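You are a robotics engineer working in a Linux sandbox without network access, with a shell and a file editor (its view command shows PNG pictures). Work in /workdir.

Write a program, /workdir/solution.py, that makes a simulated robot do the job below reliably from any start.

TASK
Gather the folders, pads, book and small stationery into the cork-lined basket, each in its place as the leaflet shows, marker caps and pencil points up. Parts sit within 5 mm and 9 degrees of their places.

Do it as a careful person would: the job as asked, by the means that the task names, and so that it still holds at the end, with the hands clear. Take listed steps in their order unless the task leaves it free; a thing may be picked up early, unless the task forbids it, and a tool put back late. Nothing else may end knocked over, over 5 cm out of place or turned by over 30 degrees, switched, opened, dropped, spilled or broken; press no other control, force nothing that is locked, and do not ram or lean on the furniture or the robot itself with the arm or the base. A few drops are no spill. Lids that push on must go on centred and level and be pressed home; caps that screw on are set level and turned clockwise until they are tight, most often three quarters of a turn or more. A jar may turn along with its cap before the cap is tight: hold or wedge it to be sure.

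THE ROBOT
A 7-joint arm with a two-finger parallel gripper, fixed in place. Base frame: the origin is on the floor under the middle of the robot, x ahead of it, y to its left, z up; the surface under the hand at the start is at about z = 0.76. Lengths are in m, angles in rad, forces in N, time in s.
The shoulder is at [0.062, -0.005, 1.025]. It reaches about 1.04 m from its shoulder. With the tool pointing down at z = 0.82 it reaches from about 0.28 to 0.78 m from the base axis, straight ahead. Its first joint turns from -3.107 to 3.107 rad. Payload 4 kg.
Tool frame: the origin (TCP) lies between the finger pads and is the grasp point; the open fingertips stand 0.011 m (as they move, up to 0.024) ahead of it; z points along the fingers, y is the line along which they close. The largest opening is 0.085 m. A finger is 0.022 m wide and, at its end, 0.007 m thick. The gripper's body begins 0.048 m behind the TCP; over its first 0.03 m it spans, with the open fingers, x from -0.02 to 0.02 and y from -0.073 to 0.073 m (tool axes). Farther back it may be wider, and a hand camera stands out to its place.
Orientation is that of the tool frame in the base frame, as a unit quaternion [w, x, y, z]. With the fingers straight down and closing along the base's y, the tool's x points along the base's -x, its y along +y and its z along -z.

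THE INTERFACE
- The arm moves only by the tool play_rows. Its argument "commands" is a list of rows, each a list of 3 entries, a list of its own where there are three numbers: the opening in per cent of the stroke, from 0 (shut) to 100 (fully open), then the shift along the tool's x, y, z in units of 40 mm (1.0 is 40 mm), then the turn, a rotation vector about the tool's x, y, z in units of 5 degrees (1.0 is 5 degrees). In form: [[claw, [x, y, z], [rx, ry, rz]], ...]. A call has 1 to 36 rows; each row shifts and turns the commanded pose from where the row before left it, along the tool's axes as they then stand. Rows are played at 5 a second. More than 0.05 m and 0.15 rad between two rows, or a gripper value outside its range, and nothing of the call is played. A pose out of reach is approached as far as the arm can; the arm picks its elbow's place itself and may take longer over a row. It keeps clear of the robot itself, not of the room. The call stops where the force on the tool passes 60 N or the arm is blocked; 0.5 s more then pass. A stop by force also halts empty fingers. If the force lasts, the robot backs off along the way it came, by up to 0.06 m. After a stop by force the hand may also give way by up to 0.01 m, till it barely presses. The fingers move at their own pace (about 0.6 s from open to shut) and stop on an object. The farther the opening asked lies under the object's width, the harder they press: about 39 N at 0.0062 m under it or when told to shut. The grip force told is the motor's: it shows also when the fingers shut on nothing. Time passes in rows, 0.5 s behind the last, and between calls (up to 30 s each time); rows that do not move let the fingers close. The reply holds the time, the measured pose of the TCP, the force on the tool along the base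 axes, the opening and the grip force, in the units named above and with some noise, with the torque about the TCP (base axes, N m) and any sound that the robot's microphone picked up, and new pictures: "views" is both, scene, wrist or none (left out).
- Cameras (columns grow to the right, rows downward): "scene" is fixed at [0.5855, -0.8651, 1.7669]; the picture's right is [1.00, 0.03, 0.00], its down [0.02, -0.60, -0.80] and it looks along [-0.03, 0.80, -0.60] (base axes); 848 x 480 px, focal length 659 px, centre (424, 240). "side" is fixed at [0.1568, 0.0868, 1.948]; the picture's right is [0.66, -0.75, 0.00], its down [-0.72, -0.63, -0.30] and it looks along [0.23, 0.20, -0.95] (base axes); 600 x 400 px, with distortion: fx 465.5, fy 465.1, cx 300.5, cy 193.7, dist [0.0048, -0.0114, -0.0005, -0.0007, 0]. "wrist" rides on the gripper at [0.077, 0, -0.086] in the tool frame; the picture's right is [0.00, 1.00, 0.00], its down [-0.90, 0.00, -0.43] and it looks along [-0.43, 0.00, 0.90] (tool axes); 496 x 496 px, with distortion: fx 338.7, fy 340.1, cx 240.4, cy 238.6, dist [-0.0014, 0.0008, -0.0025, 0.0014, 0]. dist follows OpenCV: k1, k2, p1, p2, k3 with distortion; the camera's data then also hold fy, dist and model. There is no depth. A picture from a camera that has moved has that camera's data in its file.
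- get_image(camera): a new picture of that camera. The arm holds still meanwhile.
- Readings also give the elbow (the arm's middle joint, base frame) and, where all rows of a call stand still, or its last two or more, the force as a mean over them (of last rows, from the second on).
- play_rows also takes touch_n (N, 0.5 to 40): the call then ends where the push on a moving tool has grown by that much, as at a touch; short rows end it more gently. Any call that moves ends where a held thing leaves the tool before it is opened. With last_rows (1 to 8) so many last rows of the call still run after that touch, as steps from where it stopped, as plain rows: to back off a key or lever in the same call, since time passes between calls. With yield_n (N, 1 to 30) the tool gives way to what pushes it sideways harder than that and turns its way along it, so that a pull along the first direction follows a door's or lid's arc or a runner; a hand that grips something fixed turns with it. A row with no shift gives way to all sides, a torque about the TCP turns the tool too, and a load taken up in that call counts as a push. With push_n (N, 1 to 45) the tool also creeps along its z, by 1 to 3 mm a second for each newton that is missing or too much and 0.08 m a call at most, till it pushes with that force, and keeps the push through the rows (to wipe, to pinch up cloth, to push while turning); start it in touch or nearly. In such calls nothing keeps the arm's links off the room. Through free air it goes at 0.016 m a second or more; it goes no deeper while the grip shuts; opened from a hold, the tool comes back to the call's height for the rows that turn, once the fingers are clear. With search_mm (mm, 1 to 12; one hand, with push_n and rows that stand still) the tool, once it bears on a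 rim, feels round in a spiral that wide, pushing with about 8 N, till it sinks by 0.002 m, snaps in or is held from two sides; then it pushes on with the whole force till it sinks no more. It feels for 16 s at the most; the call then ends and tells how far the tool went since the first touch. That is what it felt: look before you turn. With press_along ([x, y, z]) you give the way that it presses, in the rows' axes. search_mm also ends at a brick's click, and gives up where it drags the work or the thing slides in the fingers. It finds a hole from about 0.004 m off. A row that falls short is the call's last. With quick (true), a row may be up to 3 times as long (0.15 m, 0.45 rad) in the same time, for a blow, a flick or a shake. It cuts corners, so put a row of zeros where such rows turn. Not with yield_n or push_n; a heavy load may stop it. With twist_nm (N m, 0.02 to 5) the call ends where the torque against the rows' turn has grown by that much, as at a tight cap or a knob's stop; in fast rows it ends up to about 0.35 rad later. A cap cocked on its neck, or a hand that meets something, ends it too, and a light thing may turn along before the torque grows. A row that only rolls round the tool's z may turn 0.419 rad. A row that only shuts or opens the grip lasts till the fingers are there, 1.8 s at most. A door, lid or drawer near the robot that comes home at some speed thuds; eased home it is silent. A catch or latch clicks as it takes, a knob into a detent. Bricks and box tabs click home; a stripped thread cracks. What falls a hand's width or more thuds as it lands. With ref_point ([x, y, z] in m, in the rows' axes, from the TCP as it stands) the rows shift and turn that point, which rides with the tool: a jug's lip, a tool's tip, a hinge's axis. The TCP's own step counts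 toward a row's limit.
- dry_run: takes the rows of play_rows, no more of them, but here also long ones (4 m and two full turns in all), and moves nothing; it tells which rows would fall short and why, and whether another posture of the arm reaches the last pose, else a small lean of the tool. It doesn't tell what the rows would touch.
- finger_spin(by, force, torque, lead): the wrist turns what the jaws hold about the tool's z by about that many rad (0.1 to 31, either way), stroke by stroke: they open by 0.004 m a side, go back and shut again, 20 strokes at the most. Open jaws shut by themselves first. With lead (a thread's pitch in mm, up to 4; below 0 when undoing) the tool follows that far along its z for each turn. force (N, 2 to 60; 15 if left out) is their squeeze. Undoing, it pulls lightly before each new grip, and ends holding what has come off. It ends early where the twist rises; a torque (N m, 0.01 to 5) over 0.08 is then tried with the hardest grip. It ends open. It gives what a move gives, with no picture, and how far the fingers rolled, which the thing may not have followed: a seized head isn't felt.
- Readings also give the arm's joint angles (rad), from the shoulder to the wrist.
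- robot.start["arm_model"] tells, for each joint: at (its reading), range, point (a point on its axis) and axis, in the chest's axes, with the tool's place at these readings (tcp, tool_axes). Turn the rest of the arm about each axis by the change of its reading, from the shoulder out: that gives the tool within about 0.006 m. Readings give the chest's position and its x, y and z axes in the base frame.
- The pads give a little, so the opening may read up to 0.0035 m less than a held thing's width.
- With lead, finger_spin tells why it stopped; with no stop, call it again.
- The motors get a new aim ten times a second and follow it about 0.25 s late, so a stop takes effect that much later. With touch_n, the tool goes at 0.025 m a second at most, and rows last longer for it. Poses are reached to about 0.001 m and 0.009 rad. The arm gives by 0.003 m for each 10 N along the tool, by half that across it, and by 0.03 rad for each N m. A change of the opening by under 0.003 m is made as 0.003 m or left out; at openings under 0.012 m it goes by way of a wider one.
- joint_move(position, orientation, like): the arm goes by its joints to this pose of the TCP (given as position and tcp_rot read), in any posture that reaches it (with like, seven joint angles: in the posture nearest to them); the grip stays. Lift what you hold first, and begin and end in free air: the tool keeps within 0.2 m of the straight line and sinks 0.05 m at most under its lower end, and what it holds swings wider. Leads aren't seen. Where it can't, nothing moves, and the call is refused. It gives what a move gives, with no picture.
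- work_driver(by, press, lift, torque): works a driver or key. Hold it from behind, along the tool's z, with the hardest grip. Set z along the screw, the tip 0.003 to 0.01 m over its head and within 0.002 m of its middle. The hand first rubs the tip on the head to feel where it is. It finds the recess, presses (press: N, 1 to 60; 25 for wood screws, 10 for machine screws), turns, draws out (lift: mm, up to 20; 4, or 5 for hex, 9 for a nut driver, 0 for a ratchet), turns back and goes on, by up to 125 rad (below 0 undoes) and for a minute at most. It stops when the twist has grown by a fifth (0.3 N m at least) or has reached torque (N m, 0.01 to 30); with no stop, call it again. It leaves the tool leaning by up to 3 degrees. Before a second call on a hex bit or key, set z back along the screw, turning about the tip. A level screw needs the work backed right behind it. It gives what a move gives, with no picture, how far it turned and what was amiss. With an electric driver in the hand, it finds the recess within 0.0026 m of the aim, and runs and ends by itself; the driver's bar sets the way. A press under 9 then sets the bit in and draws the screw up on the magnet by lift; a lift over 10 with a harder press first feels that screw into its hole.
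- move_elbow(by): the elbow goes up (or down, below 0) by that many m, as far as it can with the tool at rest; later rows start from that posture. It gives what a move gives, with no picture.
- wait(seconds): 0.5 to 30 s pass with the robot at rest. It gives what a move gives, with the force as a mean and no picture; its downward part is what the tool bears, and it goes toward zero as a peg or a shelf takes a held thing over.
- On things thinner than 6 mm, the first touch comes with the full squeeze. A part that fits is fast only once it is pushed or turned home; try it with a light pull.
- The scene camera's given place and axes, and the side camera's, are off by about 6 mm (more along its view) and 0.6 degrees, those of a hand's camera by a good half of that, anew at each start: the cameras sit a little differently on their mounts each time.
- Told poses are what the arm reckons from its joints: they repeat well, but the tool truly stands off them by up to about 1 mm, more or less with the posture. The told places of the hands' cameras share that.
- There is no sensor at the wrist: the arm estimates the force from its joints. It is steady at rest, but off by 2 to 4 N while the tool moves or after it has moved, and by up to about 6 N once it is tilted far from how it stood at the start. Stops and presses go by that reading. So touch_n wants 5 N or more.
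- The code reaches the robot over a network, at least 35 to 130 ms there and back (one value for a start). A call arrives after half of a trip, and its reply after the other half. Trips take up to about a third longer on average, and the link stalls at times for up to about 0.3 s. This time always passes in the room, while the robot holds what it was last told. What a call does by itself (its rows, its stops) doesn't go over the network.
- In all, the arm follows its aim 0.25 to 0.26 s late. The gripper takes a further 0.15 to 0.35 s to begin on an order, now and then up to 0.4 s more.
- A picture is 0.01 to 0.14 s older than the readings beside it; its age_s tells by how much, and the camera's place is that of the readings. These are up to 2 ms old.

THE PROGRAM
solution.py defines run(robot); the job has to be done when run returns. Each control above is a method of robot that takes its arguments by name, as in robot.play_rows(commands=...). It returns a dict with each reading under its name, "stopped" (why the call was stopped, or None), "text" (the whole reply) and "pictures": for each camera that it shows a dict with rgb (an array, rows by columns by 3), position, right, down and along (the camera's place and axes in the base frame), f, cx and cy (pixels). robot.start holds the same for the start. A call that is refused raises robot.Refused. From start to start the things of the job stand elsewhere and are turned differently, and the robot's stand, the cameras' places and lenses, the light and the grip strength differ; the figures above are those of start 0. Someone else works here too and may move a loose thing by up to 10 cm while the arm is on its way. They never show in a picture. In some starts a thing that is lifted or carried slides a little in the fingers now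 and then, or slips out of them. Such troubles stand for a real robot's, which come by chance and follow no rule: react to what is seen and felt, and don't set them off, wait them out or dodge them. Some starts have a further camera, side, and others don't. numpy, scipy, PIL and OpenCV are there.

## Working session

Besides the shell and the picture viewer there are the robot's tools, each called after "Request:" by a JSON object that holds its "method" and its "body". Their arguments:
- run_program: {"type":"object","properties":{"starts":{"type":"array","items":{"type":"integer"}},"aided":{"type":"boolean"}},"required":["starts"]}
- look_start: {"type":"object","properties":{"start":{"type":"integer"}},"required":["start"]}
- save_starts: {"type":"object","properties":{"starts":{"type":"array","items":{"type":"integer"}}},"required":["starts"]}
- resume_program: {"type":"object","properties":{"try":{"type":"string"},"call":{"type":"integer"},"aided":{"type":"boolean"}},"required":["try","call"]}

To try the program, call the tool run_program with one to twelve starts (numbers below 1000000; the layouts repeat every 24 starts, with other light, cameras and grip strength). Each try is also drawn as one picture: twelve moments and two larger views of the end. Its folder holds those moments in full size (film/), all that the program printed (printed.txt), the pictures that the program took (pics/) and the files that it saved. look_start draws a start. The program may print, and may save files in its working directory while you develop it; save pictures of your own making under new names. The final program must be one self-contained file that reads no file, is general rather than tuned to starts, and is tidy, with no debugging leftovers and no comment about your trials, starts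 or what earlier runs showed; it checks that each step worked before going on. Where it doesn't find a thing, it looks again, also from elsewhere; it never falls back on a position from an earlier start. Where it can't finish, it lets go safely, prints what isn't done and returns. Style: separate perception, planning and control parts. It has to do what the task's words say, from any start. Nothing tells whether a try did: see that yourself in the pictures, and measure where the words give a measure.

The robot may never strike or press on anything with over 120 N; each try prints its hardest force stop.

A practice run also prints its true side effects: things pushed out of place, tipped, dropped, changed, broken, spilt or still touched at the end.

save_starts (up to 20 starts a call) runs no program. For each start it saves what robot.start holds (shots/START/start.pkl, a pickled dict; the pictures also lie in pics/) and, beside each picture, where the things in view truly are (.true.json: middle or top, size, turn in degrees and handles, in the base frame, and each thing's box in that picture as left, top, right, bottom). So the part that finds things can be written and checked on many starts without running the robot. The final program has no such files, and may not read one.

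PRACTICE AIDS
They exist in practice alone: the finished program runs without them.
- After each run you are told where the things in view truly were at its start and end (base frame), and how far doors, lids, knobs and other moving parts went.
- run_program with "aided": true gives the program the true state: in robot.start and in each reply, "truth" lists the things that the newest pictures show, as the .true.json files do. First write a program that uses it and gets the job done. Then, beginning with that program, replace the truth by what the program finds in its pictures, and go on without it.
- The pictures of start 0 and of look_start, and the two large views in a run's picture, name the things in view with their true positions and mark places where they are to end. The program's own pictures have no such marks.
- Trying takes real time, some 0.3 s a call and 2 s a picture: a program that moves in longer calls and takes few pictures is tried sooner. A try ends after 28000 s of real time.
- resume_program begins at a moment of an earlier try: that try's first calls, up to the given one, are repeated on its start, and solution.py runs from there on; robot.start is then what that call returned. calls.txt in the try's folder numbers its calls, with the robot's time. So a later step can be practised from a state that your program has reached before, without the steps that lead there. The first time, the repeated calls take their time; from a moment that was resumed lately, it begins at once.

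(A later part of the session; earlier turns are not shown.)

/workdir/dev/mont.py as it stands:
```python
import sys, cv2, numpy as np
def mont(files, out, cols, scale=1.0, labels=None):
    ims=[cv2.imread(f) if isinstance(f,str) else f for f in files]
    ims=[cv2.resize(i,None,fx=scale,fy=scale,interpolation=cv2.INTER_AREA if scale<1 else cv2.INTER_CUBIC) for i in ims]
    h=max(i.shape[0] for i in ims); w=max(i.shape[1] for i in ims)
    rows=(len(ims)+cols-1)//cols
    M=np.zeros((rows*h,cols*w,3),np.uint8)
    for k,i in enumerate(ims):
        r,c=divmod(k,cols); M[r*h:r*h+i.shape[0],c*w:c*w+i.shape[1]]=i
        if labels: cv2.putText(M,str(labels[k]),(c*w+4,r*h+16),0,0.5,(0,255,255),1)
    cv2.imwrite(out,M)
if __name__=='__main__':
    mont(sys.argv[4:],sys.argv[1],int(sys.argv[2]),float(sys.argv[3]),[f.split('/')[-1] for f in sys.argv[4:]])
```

View /workdir/dev/a.png

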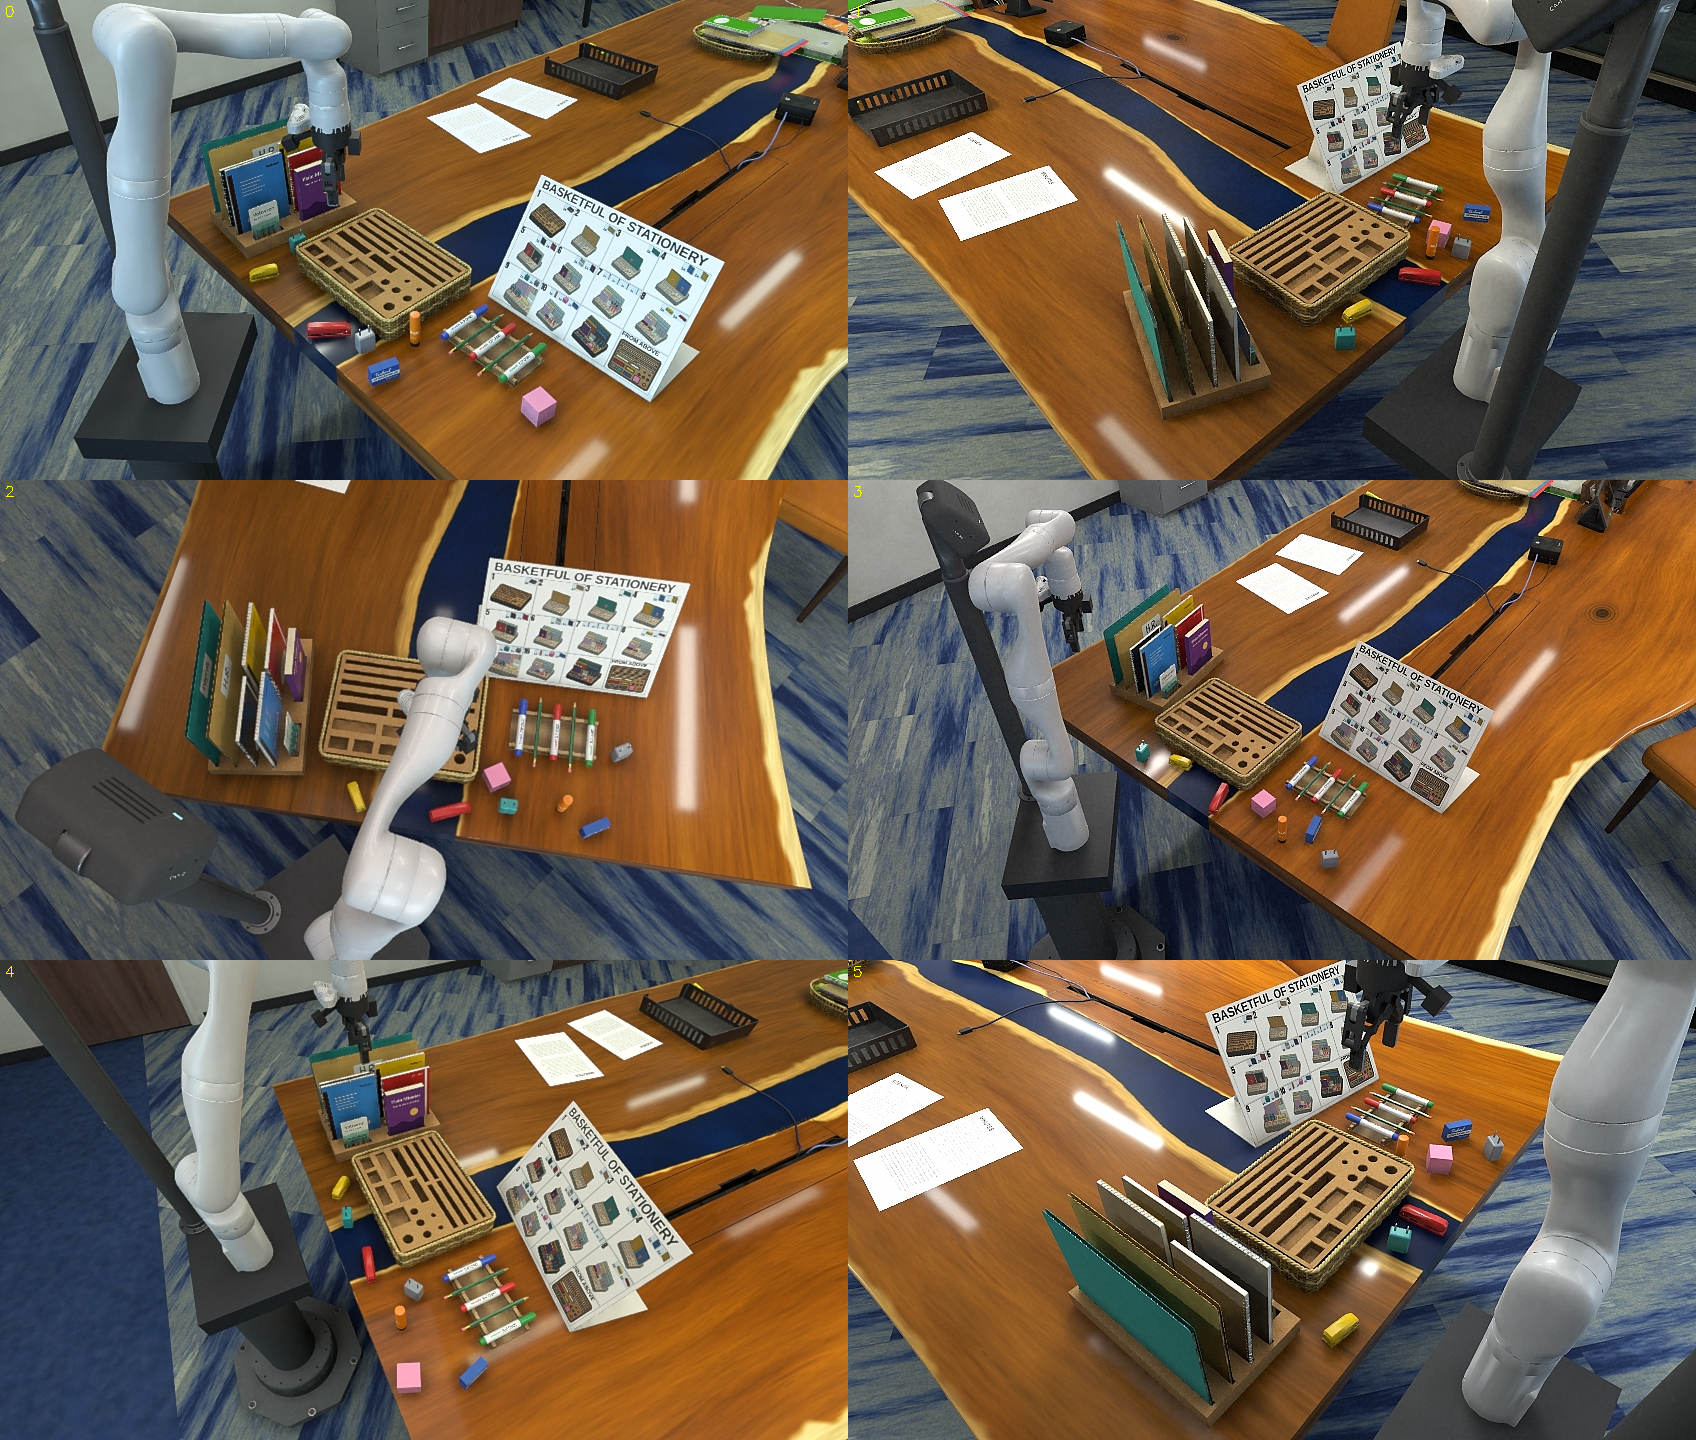

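View /workdir/dev/c.png

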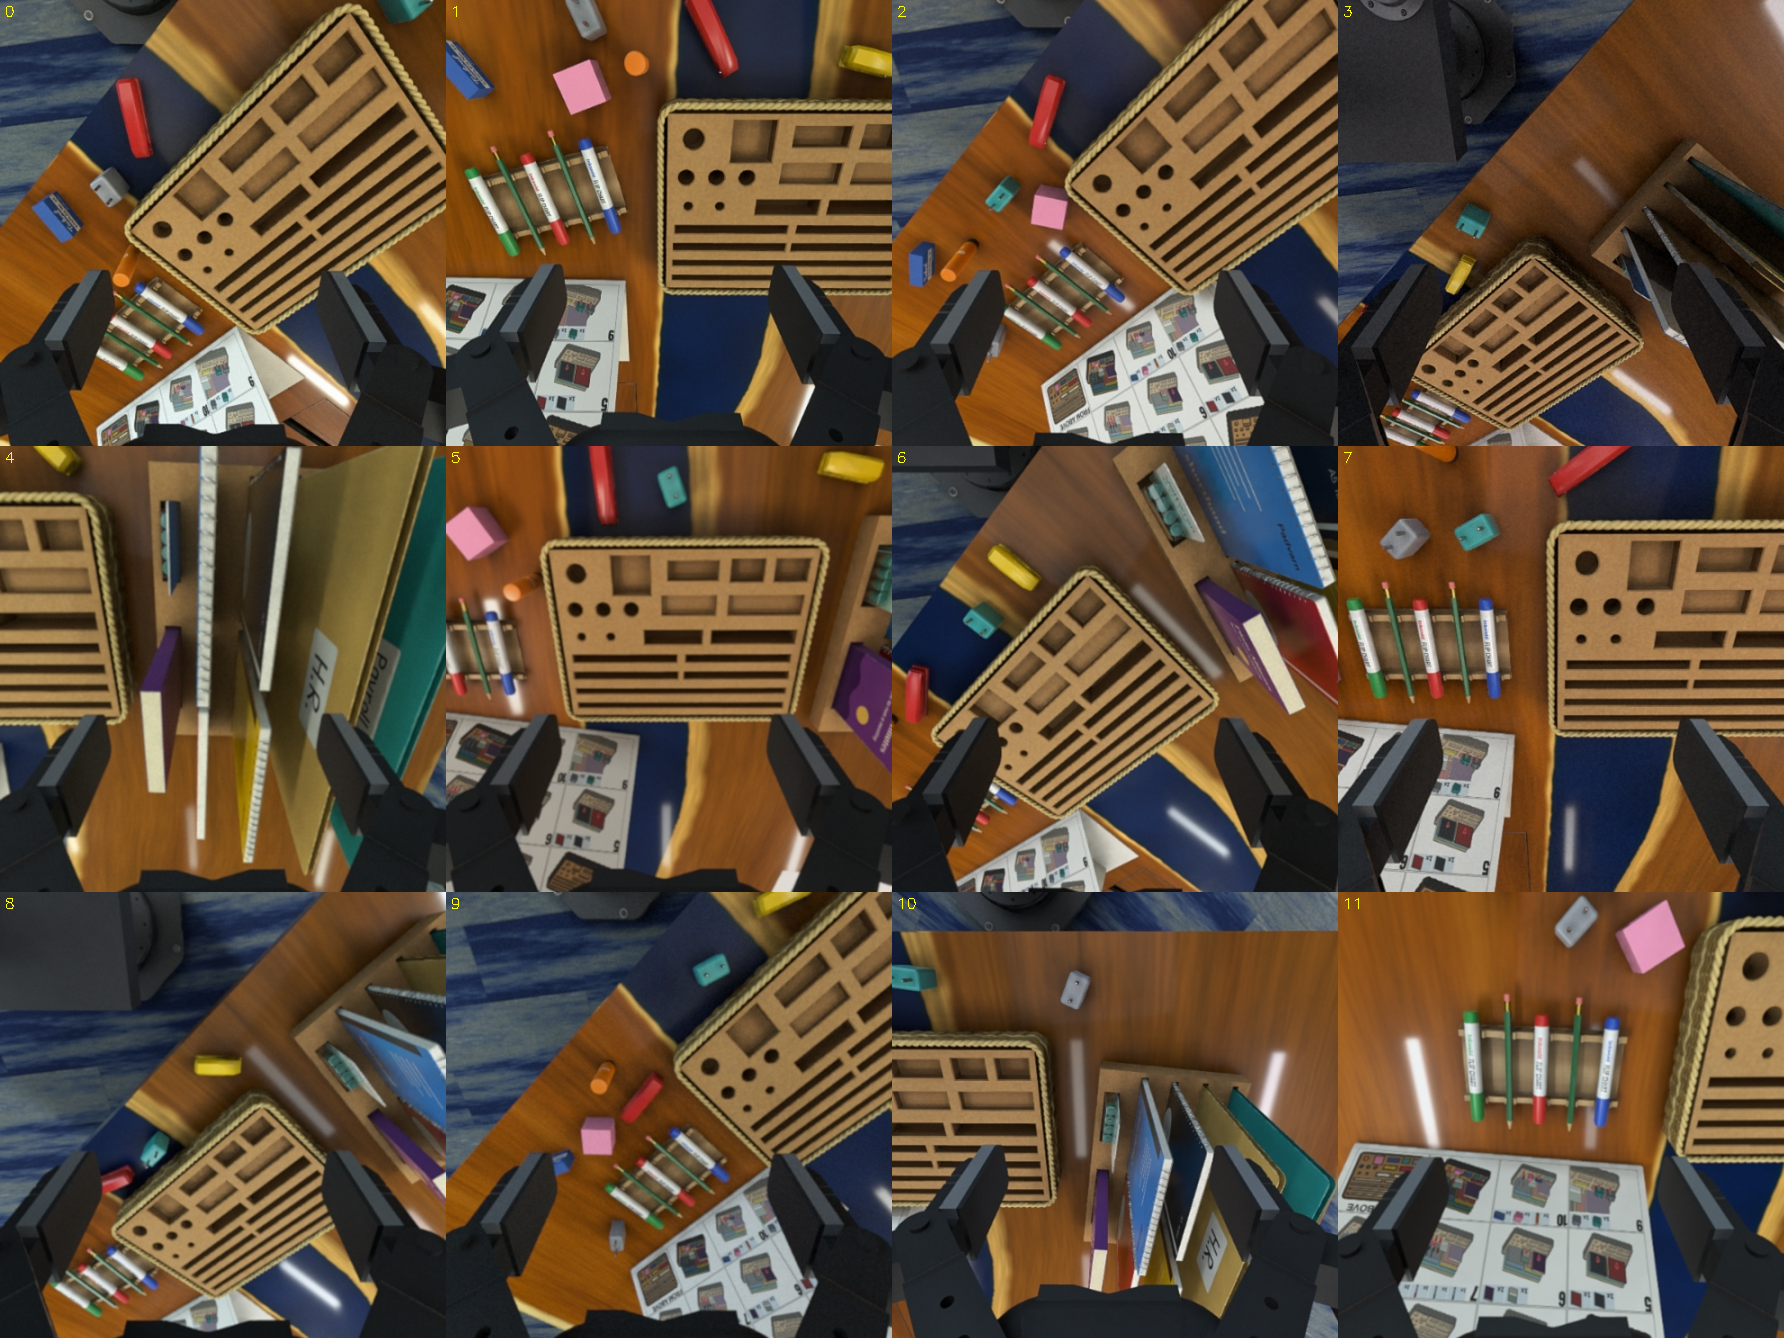

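```bash
cd /workdir; python3 - <<'E'
import json,glob,pickle
seen={}
for f in sorted(glob.glob('shots/*/pics/*.true.json')):
    d=json.load(open(f))
    for t in d['things']:
        k=(t['name'],tuple(t['size']))
        if k not in seen: seen[k]=(f,t)
    if set(d)-{'time_s','things'}: print(f,d.keys())
for k,v in seen.items(): print(v)
for i in range(12):
    d=pickle.load(open(f'shots/{i}/start.pkl','rb'))
    p=d['pictures']['wrist']; import numpy as np
    print(i,np.round(p['position']-np.array(d['position']),4),p['along'],p['right'],p['f'],p['cx'],p['cy'],p['dist'], d['pictures']['scene']['f'],d['pictures']['scene'].get('dist'), d['arm_model']['point'][1])
E
```

```text
('shots/0/pics/000_scene.true.json', {'name': 'manila folder', 'centre': [0.132, 0.612, 0.878], 'size': [0.305, 0.006, 0.225], 'yaw': 41.0, 'tilt': 2, 'foot_top_z': [0.765, 0.99], 'box': [208, 126, 311, 220]})
('shots/0/pics/000_scene.true.json', {'name': 'payroll folder', 'centre': [0.105, 0.644, 0.878], 'size': [0.305, 0.006, 0.225], 'yaw': 41.0, 'tilt': 2, 'foot_top_z': [0.765, 0.99], 'box': [201, 117, 290, 213]})
('shots/0/pics/000_scene.true.json', {'name': 'steno pad', 'centre': [0.222, 0.63, 0.872], 'size': [0.146, 0.008, 0.214], 'yaw': 41.0, 'tilt': 0, 'foot_top_z': [0.765, 0.979], 'box': [277, 137, 314, 205]})
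('shots/0/pics/000_scene.true.json', {'name': 'spiral notebook', 'centre': [0.25, 0.598, 0.862], 'size': [0.142, 0.008, 0.195], 'yaw': 41.0, 'tilt': 0, 'foot_top_z': [0.765, 0.96], 'box': [287, 146, 341, 213]})
('shots/0/pics/000_scene.true.json', {'name': 'paperback book', 'centre': [0.262, 0.553, 0.852], 'size': [0.11, 0.016, 0.175], 'yaw': 41.0, 'tilt': 0, 'foot_top_z': [0.765, 0.94], 'box': [294, 160, 339, 222]})
('shots/0/pics/000_scene.true.json', {'name': 'battery pack', 'centre': [0.149, 0.455, 0.82], 'size': [0.075, 0.017, 0.11], 'yaw': 41.0, 'tilt': 0, 'foot_top_z': [0.765, 0.875], 'box': [249, 200, 281, 241]})
('shots/0/pics/000_scene.true.json', {'name': 'pencil', 'centre': [0.667, 0.14, 0.779], 'size': [0.007, 0.008, 0.175], 'yaw': -44.0, 'tilt': 90, 'foot_top_z': [0.774, 0.784], 'box': [448, 314, 505, 355]})
('shots/0/pics/000_scene.true.json', {'name': 'flip chart marker', 'centre': [0.696, 0.112, 0.783], 'size': [0.016, 0.016, 0.136], 'yaw': -44.0, 'tilt': 90, 'foot_top_z': [0.773, 0.792], 'box': [468, 323, 517, 361]})
('shots/0/pics/000_scene.true.json', {'name': 'stapler', 'centre': [0.348, 0.142, 0.774], 'size': [0.092, 0.022, 0.029], 'yaw': -174.0, 'tilt': 0, 'foot_top_z': [0.76, 0.789], 'box': [307, 322, 351, 338]})
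('shots/0/pics/000_scene.true.json', {'name': 'stapler', 'centre': [0.164, 0.324, 0.774], 'size': [0.066, 0.022, 0.029], 'yaw': 23.0, 'tilt': 0, 'foot_top_z': [0.76, 0.789], 'box': [249, 264, 279, 283]})
('shots/0/pics/000_scene.true.json', {'name': 'wall charger', 'centre': [0.431, 0.102, 0.79], 'size': [0.038, 0.024, 0.061], 'yaw': 33.0, 'tilt': 0, 'foot_top_z': [0.76, 0.821], 'box': [355, 326, 376, 354]})
0 [-0.0763  0.0001  0.086 ] [ 4.292e-01 -7.000e-04 -9.032e-01] [ 9.e-04  1.e+00 -3.e-04] 338.7 240.4 238.6 [-0.0014  0.0008 -0.0025  0.0014  0.    ] 659.4 None [0.062, -0.005, 0.0]
1 [-0.0772 -0.0004  0.0859] [ 4.295e-01 -1.000e-04 -9.030e-01] [8.e-04 1.e+00 2.e-04] 338.7 240.4 238.6 [-0.0014  0.0008 -0.0025  0.0014  0.    ] 659.4 None [0.0598, -0.0054, 0.0]
2 [-0.0775 -0.0002  0.086 ] [ 0.4307  0.0018 -0.9025] [-6.0e-04  1.0e+00  1.7e-03] 338.7 240.4 238.6 [-0.0014  0.0008 -0.0025  0.0014  0.    ] 659.4 None [0.0596, -0.0054, 0.0]
3 [-0.0773 -0.0005  0.0861] [ 4.297e-01  4.000e-04 -9.030e-01] [-3.e-04  1.e+00  3.e-04] 338.7 240.4 238.6 [-0.0014  0.0008 -0.0025  0.0014  0.    ] 659.4 None [0.0653, -0.0008, 0.0]
4 [-0.0774 -0.0002  0.0859] [ 4.312e-01 -6.000e-04 -9.023e-01] [ 1.2e-03  1.0e+00 -1.0e-04] 338.7 240.4 238.6 [-0.0014  0.0008 -0.0025  0.0014  0.    ] 411.8 None [0.0619, -0.005, 0.0]
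5 [-0.0763  0.0006  0.0858] [ 0.4308 -0.002  -0.9024] [ 2.8e-03  1.0e+00 -8.0e-04] 338.7 240.4 238.6 [-0.0014  0.0008 -0.0025  0.0014  0.    ] 544.2 None [0.0599, -0.0054, 0.0]
6 [-0.0768 -0.0009  0.0861] [ 4.287e-01  7.000e-04 -9.035e-01] [1.e-04 1.e+00 7.e-04] 338.7 240.4 238.6 [-0.0014  0.0008 -0.0025  0.0014  0.    ] 659.4 None [0.0646, -0.0028, 0.0]
7 [-0.0766  0.0006  0.0857] [ 0.4306 -0.0026 -0.9026] [ 0.0012  1.     -0.0023] 338.7 240.4 238.6 [-0.0014  0.0008 -0.0025  0.0014  0.    ] 520.4 None [0.0609, -0.0053, 0.0]
8 [-0.0774  0.0004  0.086 ] [ 4.282e-01  5.000e-04 -9.037e-01] [-2.3e-03  1.0e+00 -6.0e-04] 338.7 240.4 238.6 [-0.0014  0.0008 -0.0025  0.0014  0.    ] 659.4 None [0.0651, -0.0017, 0.0]
9 [-0.0774 -0.0002  0.0862] [ 4.311e-01  2.000e-04 -9.023e-01] [-1.9e-03  1.0e+00 -6.0e-04] 338.7 240.4 238.6 [-0.0014  0.0008 -0.0025  0.0014  0.    ] 553.2 None [0.0596, -0.0054, 0.0]
10 [-0.0783 -0.0001  0.0857] [ 0.4269 -0.001  -0.9043] [ 1.9e-03  1.0e+00 -3.0e-04] 338.7 240.4 238.6 [-0.0014  0.0008 -0.0025  0.0014  0.    ] 408.6 None [0.0632, -0.0043, 0.0]
11 [-0.077  -0.0003  0.0865] [ 0.4296  0.0013 -0.903 ] [-1.0e-04  1.0e+00  1.4e-03] 338.7 240.4 238.6 [-0.0014  0.0008 -0.0025  0.0014  0.    ] 522.4 None [0.0589, -0.0053, 0.0]
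```

```bash
cd /workdir; python3 - <<'E'
import cv2
for s,c in ((4,'scene'),(4,'side'),(0,'scene')):
    im=cv2.imread(f'shots/{s}/pics/000_{c}.png')
    cv2.imwrite(f'dev/z_{s}_{c}.png',cv2.resize(im,None,fx=2,fy=2,interpolation=cv2.INTER_CUBIC))
E
```

```text
(no output)
```

View /workdir/dev/z_4_scene.png

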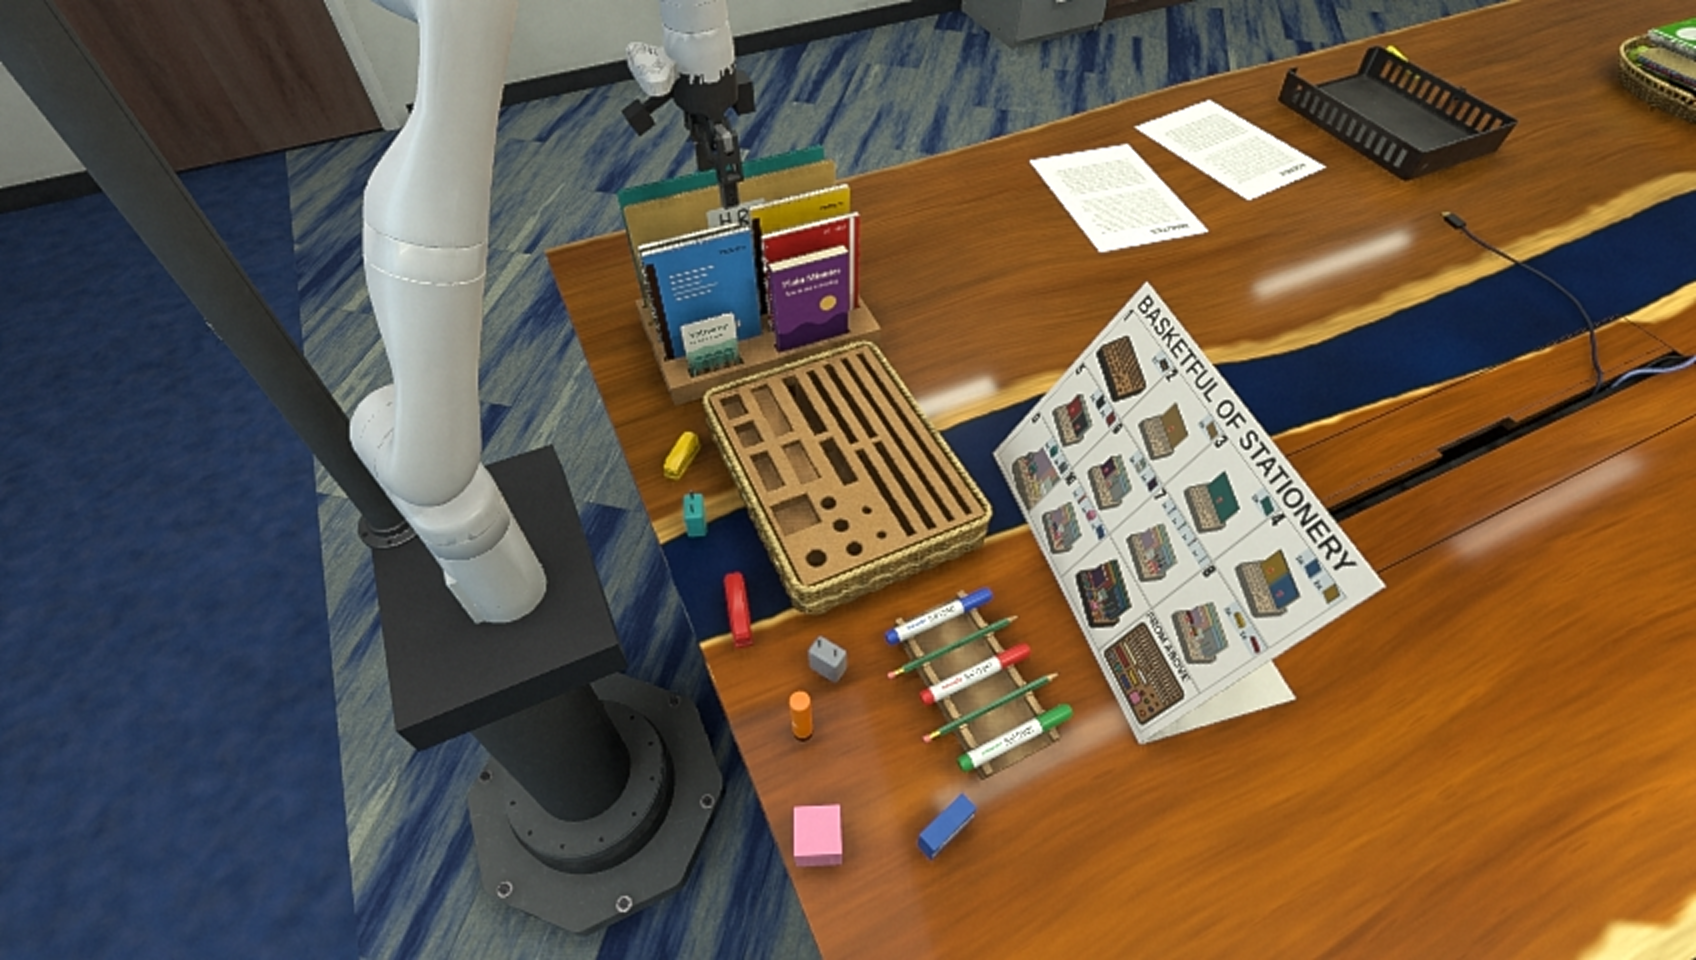

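View /workdir/dev/z_4_side.png

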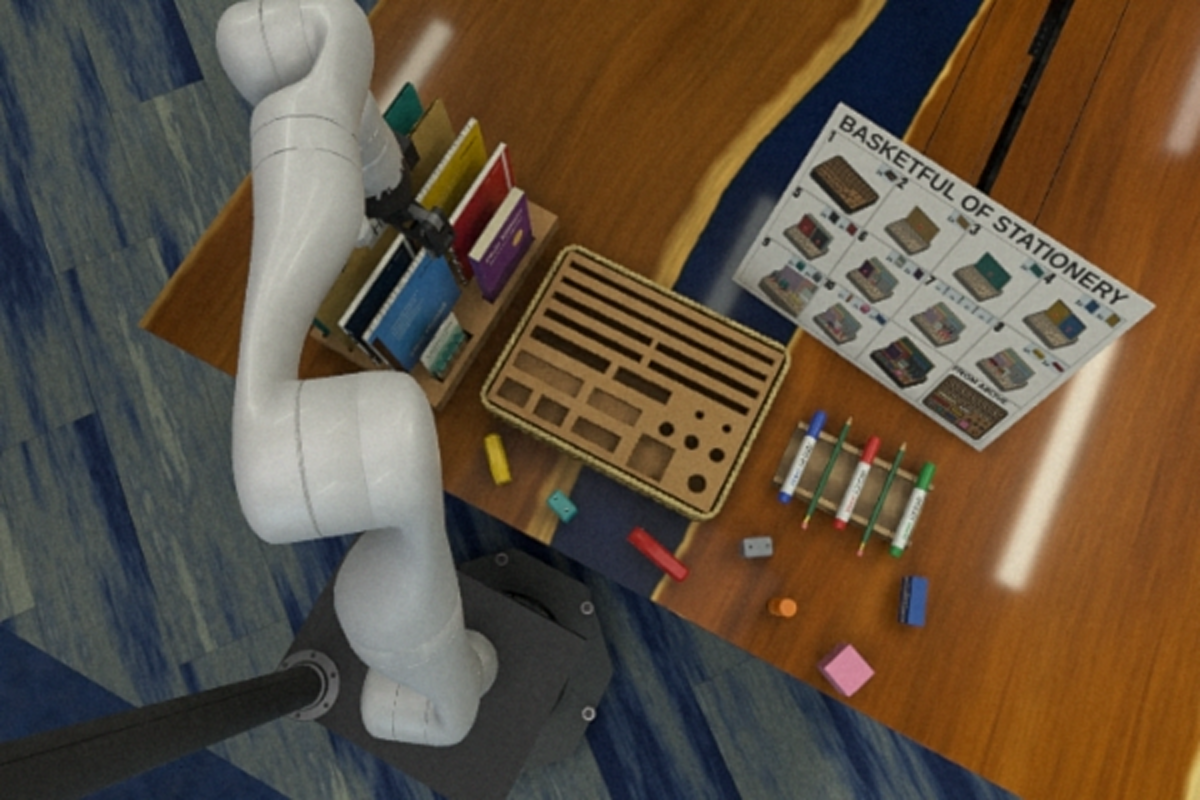

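```bash
cd /workdir; cat > dev/geo.py <<'E'
import numpy as np, cv2, json, pickle
def camR(c): return np.array([c['right'],c['down'],c['along']],float).T
def K(c): return np.array([[c['f'],0,c['cx']],[0,c.get('fy',c['f']),c['cy']],[0,0,1]],float)
def ray(c,uv):
    uv=np.asarray(uv,float).reshape(-1,1,2)
    n=cv2.undistortPoints(uv,K(c),np.array(c.get('dist',[0]*5),float)).reshape(-1,2)
    d=np.c_[n,np.ones(len(n))]@camR(c).T
    return d/np.linalg.norm(d,axis=1,keepdims=True)
def proj(c,P):
    q=(np.asarray(P,float).reshape(-1,3)-np.array(c['position']))@camR(c)
    return cv2.projectPoints(q,np.zeros(3),np.zeros(3),K(c),np.array(c.get('dist',[0]*5),float))[0].reshape(-1,2)
def tri(obs):
    A=np.zeros((3,3));b=np.zeros(3)
    for c,uv in obs:
        d=ray(c,uv)[0];M=np.eye(3)-np.outer(d,d);A+=M;b+=M@np.array(c['position'])
    return np.linalg.solve(A,b)
def onz(c,uv,z):
    d=ray(c,uv);p=np.array(c['position']);return p+d*((z-p[2])/d[:,2])[:,None]
def start(i): return pickle.load(open(f'/workdir/shots/{i}/start.pkl','rb'))
E
python3 - <<'E'
import sys; sys.path.insert(0,'dev')
from geo import *
p=start(4)['pictures']
for a,b in (((1147,282),(840,102)),((1386,586),(1155,305)),((1143,743),(980,449)),((993,453),(733,277)),((817,557),(697,483)),((868,347),(570,252)),((712,393),(487,398)),((985,512),(786,352)),((805,590),(709,513))):
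    print(tri([(p['scene'],np.array(a)/2),(p['side'],np.array(b)/2)]).round(3))
E
```

```text
[ 0.869 -0.097  1.011]
[ 0.806 -0.52   1.002]
[ 0.658 -0.495  0.73 ]
[ 0.719 -0.071  0.745]
[ 0.412 -0.157  0.798]
[0.625 0.149 0.797]
[0.382 0.143 0.811]
[ 0.63  -0.185  0.798]
[ 0.383 -0.189  0.79 ]
```

```bash
cd /workdir; cat > dev/lib0.py <<'E'
import numpy as np, pickle, time
from scipy.spatial.transform import Rotation as Rot
def q2R(q): return Rot.from_quat([q[1],q[2],q[3],q[0]]).as_matrix()
def R2q(R):
    x,y,z,w=Rot.from_matrix(R).as_quat(); return [w,x,y,z]
def Rz(a): return Rot.from_rotvec([0,0,a]).as_matrix()
def Ry(a): return Rot.from_rotvec([0,a,0]).as_matrix()
def Rx(a): return Rot.from_rotvec([a,0,0]).as_matrix()
DOWN=np.diag([-1.,1,-1])
CAMP=np.array([0.077,0,-0.086]); CAMR=np.array([[0,1,0],[-0.903,0,-0.43],[-0.43,0,0.903]]).T
class Arm:
    def __init__(s,robot):
        s.r=robot; s.last=robot.start; s.claw=100; s.log=[]
    @property
    def p(s): return np.array(s.last['position'])
    @property
    def R(s): return q2R(s.last['tcp_rot'])
    def go(s,p,R=None,step=0.04,turn=0.13,claw=None,**kw):
        if R is None: R=s.R
        if claw is not None: s.claw=claw
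        p=np.array(p,float); p0=s.p; R0=s.R
        rv=Rot.from_matrix(R0.T@R).as_rotvec()
        n=max(1,int(np.ceil(max(np.linalg.norm(p-p0)/step,np.linalg.norm(rv)/turn))))
        rows=[]
        for i in range(n):
            Ri=R0@Rot.from_rotvec(rv*i/n).as_matrix()
            rows.append([s.claw,list(Ri.T@(p-p0)/n/0.04),list(np.degrees(rv)/n/5)])
        for i in range(0,n,36):
            s.last=s.r.play_rows(commands=rows[i:i+36],**kw)
            if s.last['stopped']: break
        print('go',p.round(4),'err',((s.p-p)*1000).round(1),np.degrees(Rot.from_matrix(s.R@R.T).as_rotvec()).round(2),s.last['stopped'],s.last['wrist_force'],s.last['joint angles'],s.last['time'])
        return s.last
    def jm(s,p,R,like=None):
        kw={} if like is None else {'like':list(like)}
        s.last=s.r.joint_move(position=list(map(float,p)),orientation=R2q(R),**kw)
        print('jm',np.round(p,4),'err',((s.p-p)*1000).round(1),np.degrees(Rot.from_matrix(s.R@R.T).as_rotvec()).round(2),s.last['stopped'],s.last['wrist_force'],s.last['joint angles'],s.last['time'])
    def grip(s,claw,n=1,**kw):
        s.claw=claw
        s.last=s.r.play_rows(commands=[[claw,[0,0,0],[0,0,0]]]*n,**kw)
        print('grip',claw,s.last['grip_width'],s.last['grip_force'],s.last['wrist_force'],s.last['time'])
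    def pic(s,cam='wrist',tag=''):
        r=s.r.get_image(camera=cam)
        d={k:v for k,v in r.items()}; d['tag']=tag
        s.log.append(d); return r
    def save(s): pickle.dump(s.log,open('log.pkl','wb'))
    def look(s,target,along,dist,right):
        along=np.array(along,float);along/=np.linalg.norm(along)
        right=np.array(right,float);right-=along*(right@along);right/=np.linalg.norm(right)
        Rc=np.array([right,np.cross(along,right),along]).T
        R=Rc@Rot.from_matrix(CAMR).as_matrix().T
        return np.array(target)-along*dist-R@CAMP,R
E
cat dev/lib0.py > solution.py; cat >> solution.py <<'E'
def run(robot):
    a=Arm(robot)
    # turn the camera to the far side
    R=Rz(np.pi)@DOWN
    a.jm(np.array([0.45,0.0,1.12]),R,like=[0,0.3,0,1.4,0,1.4,0])
    print(a.last['text'])
    a.go([0.45,0.0,1.05],R); r=a.pic(); print(r['text'], r.keys())
    a.pic('scene')
    a.go([0.45,0.0,1.05],R); a.go([0.45,0.0,1.05],R)
    c=np.array([0.763,-0.296,0.89]); n=np.array([-0.857,0.126,0.5]); rt=np.array([-0.146,-0.99,0]); up=np.cross(n,rt)
    print(up)
    p,R=a.look(c,-n,0.36,-rt)
    a.go(p+[0,0,0.05],R); a.go(p,R); a.pic()
    for v in (0.07,-0.015,-0.1):
        for u in (-0.155,-0.05,0.05,0.155):
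            al=-n-(0.3*up if v<-0.05 else 0)
            p,R=a.look(c+u*rt+(v+0.01)*up,al,0.17,-rt)
            a.go(p,R); a.pic()
    a.go(a.p+[-0.05,0,0.1])
    a.save()
E
```

```text
(no output)
```

Request:
{"method": "run_program", "body": {"starts": [4]}}

```text
start 4: the program ran to its end; ended at 41 s after 34 calls; force stops 0; side effects: none; picture: runs/003_start4/film.png
truly, at the start (base frame, m): manila folder middle [0.51, 0.337, 0.878], turned -2.0 degrees; payroll folder middle [0.512, 0.379, 0.878], turned -2.0 degrees; steno pad middle [0.588, 0.288, 0.872], turned -2.0 degrees; steno pad middle [0.426, 0.253, 0.872], turned -2.0 degrees; spiral notebook middle [0.586, 0.246, 0.862], turned -2.0 degrees; spiral notebook middle [0.428, 0.295, 0.862], turned -2.0 degrees; paperback book middle [0.565, 0.205, 0.852], turned -2.0 degrees; battery pack middle [0.415, 0.211, 0.82], turned -2.0 degrees; pencil middle [0.514, -0.317, 0.779], turned -89.0 degrees; pencil middle [0.515, -0.397, 0.779], turned -89.0 degrees; flip chart marker middle [0.515, -0.358, 0.783], turned -89.0 degrees; flip chart marker middle [0.516, -0.438, 0.783], turned -89.0 degrees; flip chart marker middle [0.513, -0.278, 0.783], turned -89.0 degrees; stapler middle [0.306, -0.163, 0.774], turned -103.0 degrees; stapler middle [0.319, 0.089, 0.774], turned 43.0 degrees; wall charger middle [0.373, -0.273, 0.79], turned -58.0 degrees
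truly, at the end (base frame, m): manila folder middle [0.51, 0.337, 0.878], turned -2.0 degrees; payroll folder middle [0.512, 0.379, 0.878], turned -2.0 degrees; steno pad middle [0.588, 0.288, 0.872], turned -2.0 degrees; steno pad middle [0.426, 0.253, 0.872], turned -2.0 degrees; spiral notebook middle [0.586, 0.246, 0.862], turned -2.0 degrees; spiral notebook middle [0.428, 0.295, 0.862], turned -2.0 degrees; paperback book middle [0.565, 0.205, 0.852], turned -2.0 degrees; battery pack middle [0.415, 0.211, 0.82], turned -2.0 degrees; pencil middle [0.514, -0.317, 0.779], turned -89.0 degrees; pencil middle [0.515, -0.397, 0.779], turned -89.0 degrees; flip chart marker middle [0.515, -0.358, 0.783], turned -89.0 degrees; flip chart marker middle [0.516, -0.438, 0.783], turned -89.0 degrees; flip chart marker middle [0.513, -0.278, 0.783], turned -89.0 degrees; stapler middle [0.306, -0.163, 0.774], turned -103.0 degrees; stapler middle [0.319, 0.089, 0.774], turned 43.0 degrees; wall charger middle [0.373, -0.273, 0.79], turned -58.0 degrees
0.  0.3 0.1] [ 0.11 -0.34  0.  ] None [0.6, 0.3, -1.0] [0.007, 0.199, 0.014, 1.621, -0.005, 1.316, 0.009] 10.0
go [0.45 0.   1.05] err [-0.4 -0.8 -0.8] [-0.11  0.34  0.  ] None [0.7, 0.1, -0.9] [0.009, 0.208, 0.016, 1.613, -0.002, 1.326, 0.007] 10.8
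[ 0.495    -0.073     0.866826]
go [ 0.5655 -0.267   1.0928] err [0.1 0.2 0.3] [0.04 0.03 0.1 ] None [1.0, -1.1, -1.0] [-1.435, 0.569, -1.319, 1.553, 0.597, 0.848, 3.065] 16.7
go [ 0.5655 -0.267   1.0428] err [ 0.6 -0.1  0.4] [ 0.04 -0.    0.09] None [-0.2, -1.5, 1.1] [-1.442, 0.689, -1.384, 1.665, 0.84, 0.791, 2.878] 17.8
go [ 0.7906 -0.1433  1.0172] err [ 0.4 -1.6 -0.4] [ 0.07 -0.01 -0.38] None [0.2, -2.3, 0.3] [-0.641, 0.892, -1.037, 1.119, 1.014, 0.942, 2.639] 20.0
go [ 0.7752 -0.2472  1.0172] err [ 0.3  1.5 -0.1] [-0.04 -0.11 -0.05] None [0.1, -1.1, -0.6] [-0.801, 0.942, -1.089, 1.047, 0.953, 0.951, 2.869] 22.1
go [ 0.7606 -0.3462  1.0172] err [ 0.5 -0.5  0.5] [ 0.14 -0.12  0.13] None [0.6, -0.5, 0.4] [-0.922, 1.105, -1.361, 0.862, 1.129, 1.119, 3.06] 23.5
go [ 0.7453 -0.4502  1.0172] err [11.3 80.5  0.2] [-0.29  0.05  0.  ] None [0.2, -0.8, -0.4] [-0.913, 1.293, -1.854, 0.812, 1.609, 1.365, 3.06] 26.0
go [ 0.7485 -0.1371  0.9435] err [ 0.  -0.4  0.4] [-0.15 -0.1  -0.08] None [2.0, -1.0, 0.0] [-0.803, 1.33, -1.738, 1.426, 1.794, 1.347, 2.321] 28.4
go [ 0.7332 -0.241   0.9435] err [ 0.3  0.7 -0.4] [ 0.36 -0.14  0.2 ] None [0.2, 0.0, -0.5] [-0.96, 1.372, -1.787, 1.351, 1.74, 1.309, 2.564] 29.7
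go [ 0.7186 -0.34    0.9435] err [-0.1 -0.2  0.1] [0.12 0.13 0.24] None [0.2, -1.4, -1.1] [-1.061, 1.401, -1.822, 1.197, 1.679, 1.29, 2.831] 31.1
go [ 0.7032 -0.444   0.9435] err [ 1.5 18.9  0.4] [-0.3   0.02 -0.73] None [0.3, -1.3, -0.3] [-1.101, 1.424, -1.862, 1.016, 1.653, 1.293, 3.054] 32.4
go [ 0.7243 -0.1335  0.8774] err [-0.7 -0.3  0.1] [-0.07  0.07 -0.11] None [1.0, 1.2, -1.3] [-0.705, 1.388, -1.703, 1.216, 1.639, 1.515, 2.471] 35.0
go [ 0.709  -0.2375  0.8774] err [ 0.4 -0.3 -0. ] [0.25 0.04 0.05] None [0.6, -1.1, -0.8] [-0.848, 1.407, -1.731, 1.134, 1.618, 1.501, 2.698] 36.3
go [ 0.6944 -0.3365  0.8774] err [ 0.1  1.2 -0. ] [0.23 0.04 0.17] None [0.2, -0.5, -2.1] [-0.934, 1.422, -1.752, 0.974, 1.604, 1.497, 2.946] 37.7
go [ 0.6791 -0.4404  0.8774] err [ 8.4 59.5 -0.2] [-0.19 -0.27 -0.24] None [0.5, 0.1, -1.1] [-0.958, 1.417, -1.735, 0.88, 1.585, 1.48, 3.06] 39.0
go [ 0.6375 -0.3809  0.9772] err [-0.4  0.1  0.5] [-0.03 -0.11  0.11] None [0.8, -0.3, 1.2] [-1.044, 1.267, -1.796, 0.937, 1.482, 1.611, 3.051] 40.5
```

```bash
cd /workdir; ls runs/003_start4 runs/003_start4/pics; head -c 3000 runs/003_start4/printed.txt; cat runs/003_start4/calls.txt | head -8; python3 - <<'E'
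import sys; sys.path.insert(0,'dev')
from mont import mont
import glob
fs=sorted(glob.glob('runs/003_start4/pics/*wrist.png'))
print(fs)
mont(fs[-12:],'dev/a.png',4,1.0)
E
```

```text
runs/003_start4:
calls.txt
film
film.png
log.pkl
pics
printed.txt
solution.py

runs/003_start4/pics:
000_scene.json
000_scene.png
000_side.json
000_side.png
000_wrist.json
000_wrist.png
004_wrist.json
004_wrist.png
005_scene.json
005_scene.png
011_wrist.json
011_wrist.png
013_wrist.json
013_wrist.png
016_wrist.json
016_wrist.png
018_wrist.json
018_wrist.png
020_wrist.json
020_wrist.png
023_wrist.json
023_wrist.png
025_wrist.json
025_wrist.png
027_wrist.json
027_wrist.png
029_wrist.json
029_wrist.png
032_wrist.json
032_wrist.png
034_wrist.json
034_wrist.png
036_wrist.json
036_wrist.png
038_wrist.json
038_wrist.png
jm [0.45 0.   1.12] err [ 0.1  0.2 -0.1] [-0.11  0.23  0.  ] None [0.4, 1.6, -1.5] [0.012, 0.183, 0.017, 1.417, -0.002, 1.545, 0.005] 7.9
time: 7.9
position: [0.4501, 0.0002, 1.1199]
tcp_rot: [0.001, 1.0, 0.0, -0.002]
wrist_force: [0.4, 1.6, -1.5]
moment: [-0.11, 0.09, 0.1]
grip_width: 0.0853
grip_force: 0.0
joint angles: [0.012, 0.183, 0.017, 1.417, -0.002, 1.545, 0.005]
elbow: [0.1368, -0.0041, 1.4392]
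chest position: [-0.0002, 0.0, 1.0249]
chest axes: [[1.0, 0.0, 0.0], [0.0, 1.0, 0.0], [0.0, 0.0, 1.0]]
go [0.45 0.   1.05] err [-0.1  0.2  0.6] [ 0.11 -0.23  0.  ] None [0.7, 0.4, -0.7] [0.007, 0.201, 0.014, 1.618, -0.005, 1.318, 0.009] 8.9
taken dict_keys(['stopped', 'text', 'taken', 'pictures'])
go [0.45 0.   1.05] err [0.  0.3 0.1] [ 0.11 -0.34  0.  ] None [0.6, 0.3, -1.0] [0.007, 0.199, 0.014, 1.621, -0.005, 1.316, 0.009] 10.0
go [0.45 0.   1.05] err [-0.4 -0.8 -0.8] [-0.11  0.34  0.  ] None [0.7, 0.1, -0.9] [0.009, 0.208, 0.016, 1.613, -0.002, 1.326, 0.007] 10.8
[ 0.495    -0.073     0.866826]
go [ 0.5655 -0.267   1.0928] err [0.1 0.2 0.3] [0.04 0.03 0.1 ] None [1.0, -1.1, -1.0] [-1.435, 0.569, -1.319, 1.553, 0.597, 0.848, 3.065] 16.7
go [ 0.5655 -0.267   1.0428] err [ 0.6 -0.1  0.4] [ 0.04 -0.    0.09] None [-0.2, -1.5, 1.1] [-1.442, 0.689, -1.384, 1.665, 0.84, 0.791, 2.878] 17.8
go [ 0.7906 -0.1433  1.0172] err [ 0.4 -1.6 -0.4] [ 0.07 -0.01 -0.38] None [0.2, -2.3, 0.3] [-0.641, 0.892, -1.037, 1.119, 1.014, 0.942, 2.639] 20.0
go [ 0.7752 -0.2472  1.0172] err [ 0.3  1.5 -0.1] [-0.04 -0.11 -0.05] None [0.1, -1.1, -0.6] [-0.801, 0.942, -1.089, 1.047, 0.953, 0.951, 2.869] 22.1
go [ 0.7606 -0.3462  1.0172] err [ 0.5 -0.5  0.5] [ 0.14 -0.12  0.13] None [0.6, -0.5, 0.4] [-0.922, 1.105, -1.361, 0.862, 1.129, 1.119, 3.06] 23.5
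go [ 0.7453 -0.4502  1.0172] err [11.3 80.5  0.2] [-0.29  0.05  0.  ] None [0.2, -0.8, -0.4] [-0.913, 1.293, -1.854, 0.812, 1.609, 1.365, 3.06] 26.0
go [ 0.7485 -0.1371  0.9435] err [ 0.  -0.4  0.4] [-0.15 -0.1  -0.08] None [2.0, -1.0, 0.0] [-0.803, 1.33, -1.738, 1.426, 1.794, 1.347, 2.321] 28.4
go [ 0.7332 -0.241   0.9435] err [ 0.3  0.7 -0.4] [ 0.36 -0.14  0.2 ] None [0.2, 0.0, -0.5] [-0.96, 1.372, -1.787, 1.351, 1.74, 1.309, 2.564] 29.7
go [ 0.7186 -0.34    0.9435] err [-0.1 -0.2  0.1] [0.12 0.13 0.24] None [0.2, -1.4, -1.1] [-1.061, 1.401, -1.822, 1.197, 1.679, 1.29, 2.831] 31.1
go [ 0.7032 -0.444   0.9435] err [ 1.5 18.9  0.4] [-0.3   0.02 -0.73] None [0.3, -1.3, -0.3] [-1.101, 1.424, -1.862, 1.016, 1.653, 1.293, 3.054] 32.4
go [ 0.7243 -0.1335  0.8774] err [-0.7 -0.3  0.1] [-0.07  0.07 -0.11] None [1.0, 1.2, -1.3] [-0.705, 1.388, -1.703, 1.216, 1.639, 1.515, 2.471] 35.0
go [ 0.709  -0.2375  0.8774] err [ 0.4 -0.3 -0. ] [0.25 0.04 0.05] None [0.6, -1.1, -0.8] [-0.848, 1.407, -1.731, 1.134, 1.618, 1.501, 2.698] 36.3
go [ 0.6944 -0.3365  0.8774] err [ 0.1  1.2 -0. ] [0.23 0.04 0.17] None [0.2, -0.5, -2.1] [-0.934, 1.422, -1.752, 0.974, 1.604, 1.497, 2.946] 37.7
go [ 0.6791 -0.4404  0.8774] err [ 8.4 59.5 -0.2] [-0.19 -0.27 1 7.9 s joint_move
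2 8.9 s play_rows
3 9.0 s get_image
4 9.1 s get_image
5 10.0 s play_rows
6 10.8 s play_rows
7 16.7 s play_rows
8 17.8 s play_rows
['runs/003_start4/pics/000_wrist.png', 'runs/003_start4/pics/004_wrist.png', 'runs/003_start4/pics/011_wrist.png', 'runs/003_start4/pics/013_wrist.png', 'runs/003_start4/pics/016_wrist.png', 'runs/003_start4/pics/018_wrist.png', 'runs/003_start4/pics/020_wrist.png', 'runs/003_start4/pics/023_wrist.png', 'runs/003_start4/pics/025_wrist.png', 'runs/003_start4/pics/027_wrist.png', 'runs/003_start4/pics/029_wrist.png', 'runs/003_start4/pics/032_wrist.png', 'runs/003_start4/pics/034_wrist.png', 'runs/003_start4/pics/036_wrist.png', 'runs/003_start4/pics/038_wrist.png']
```

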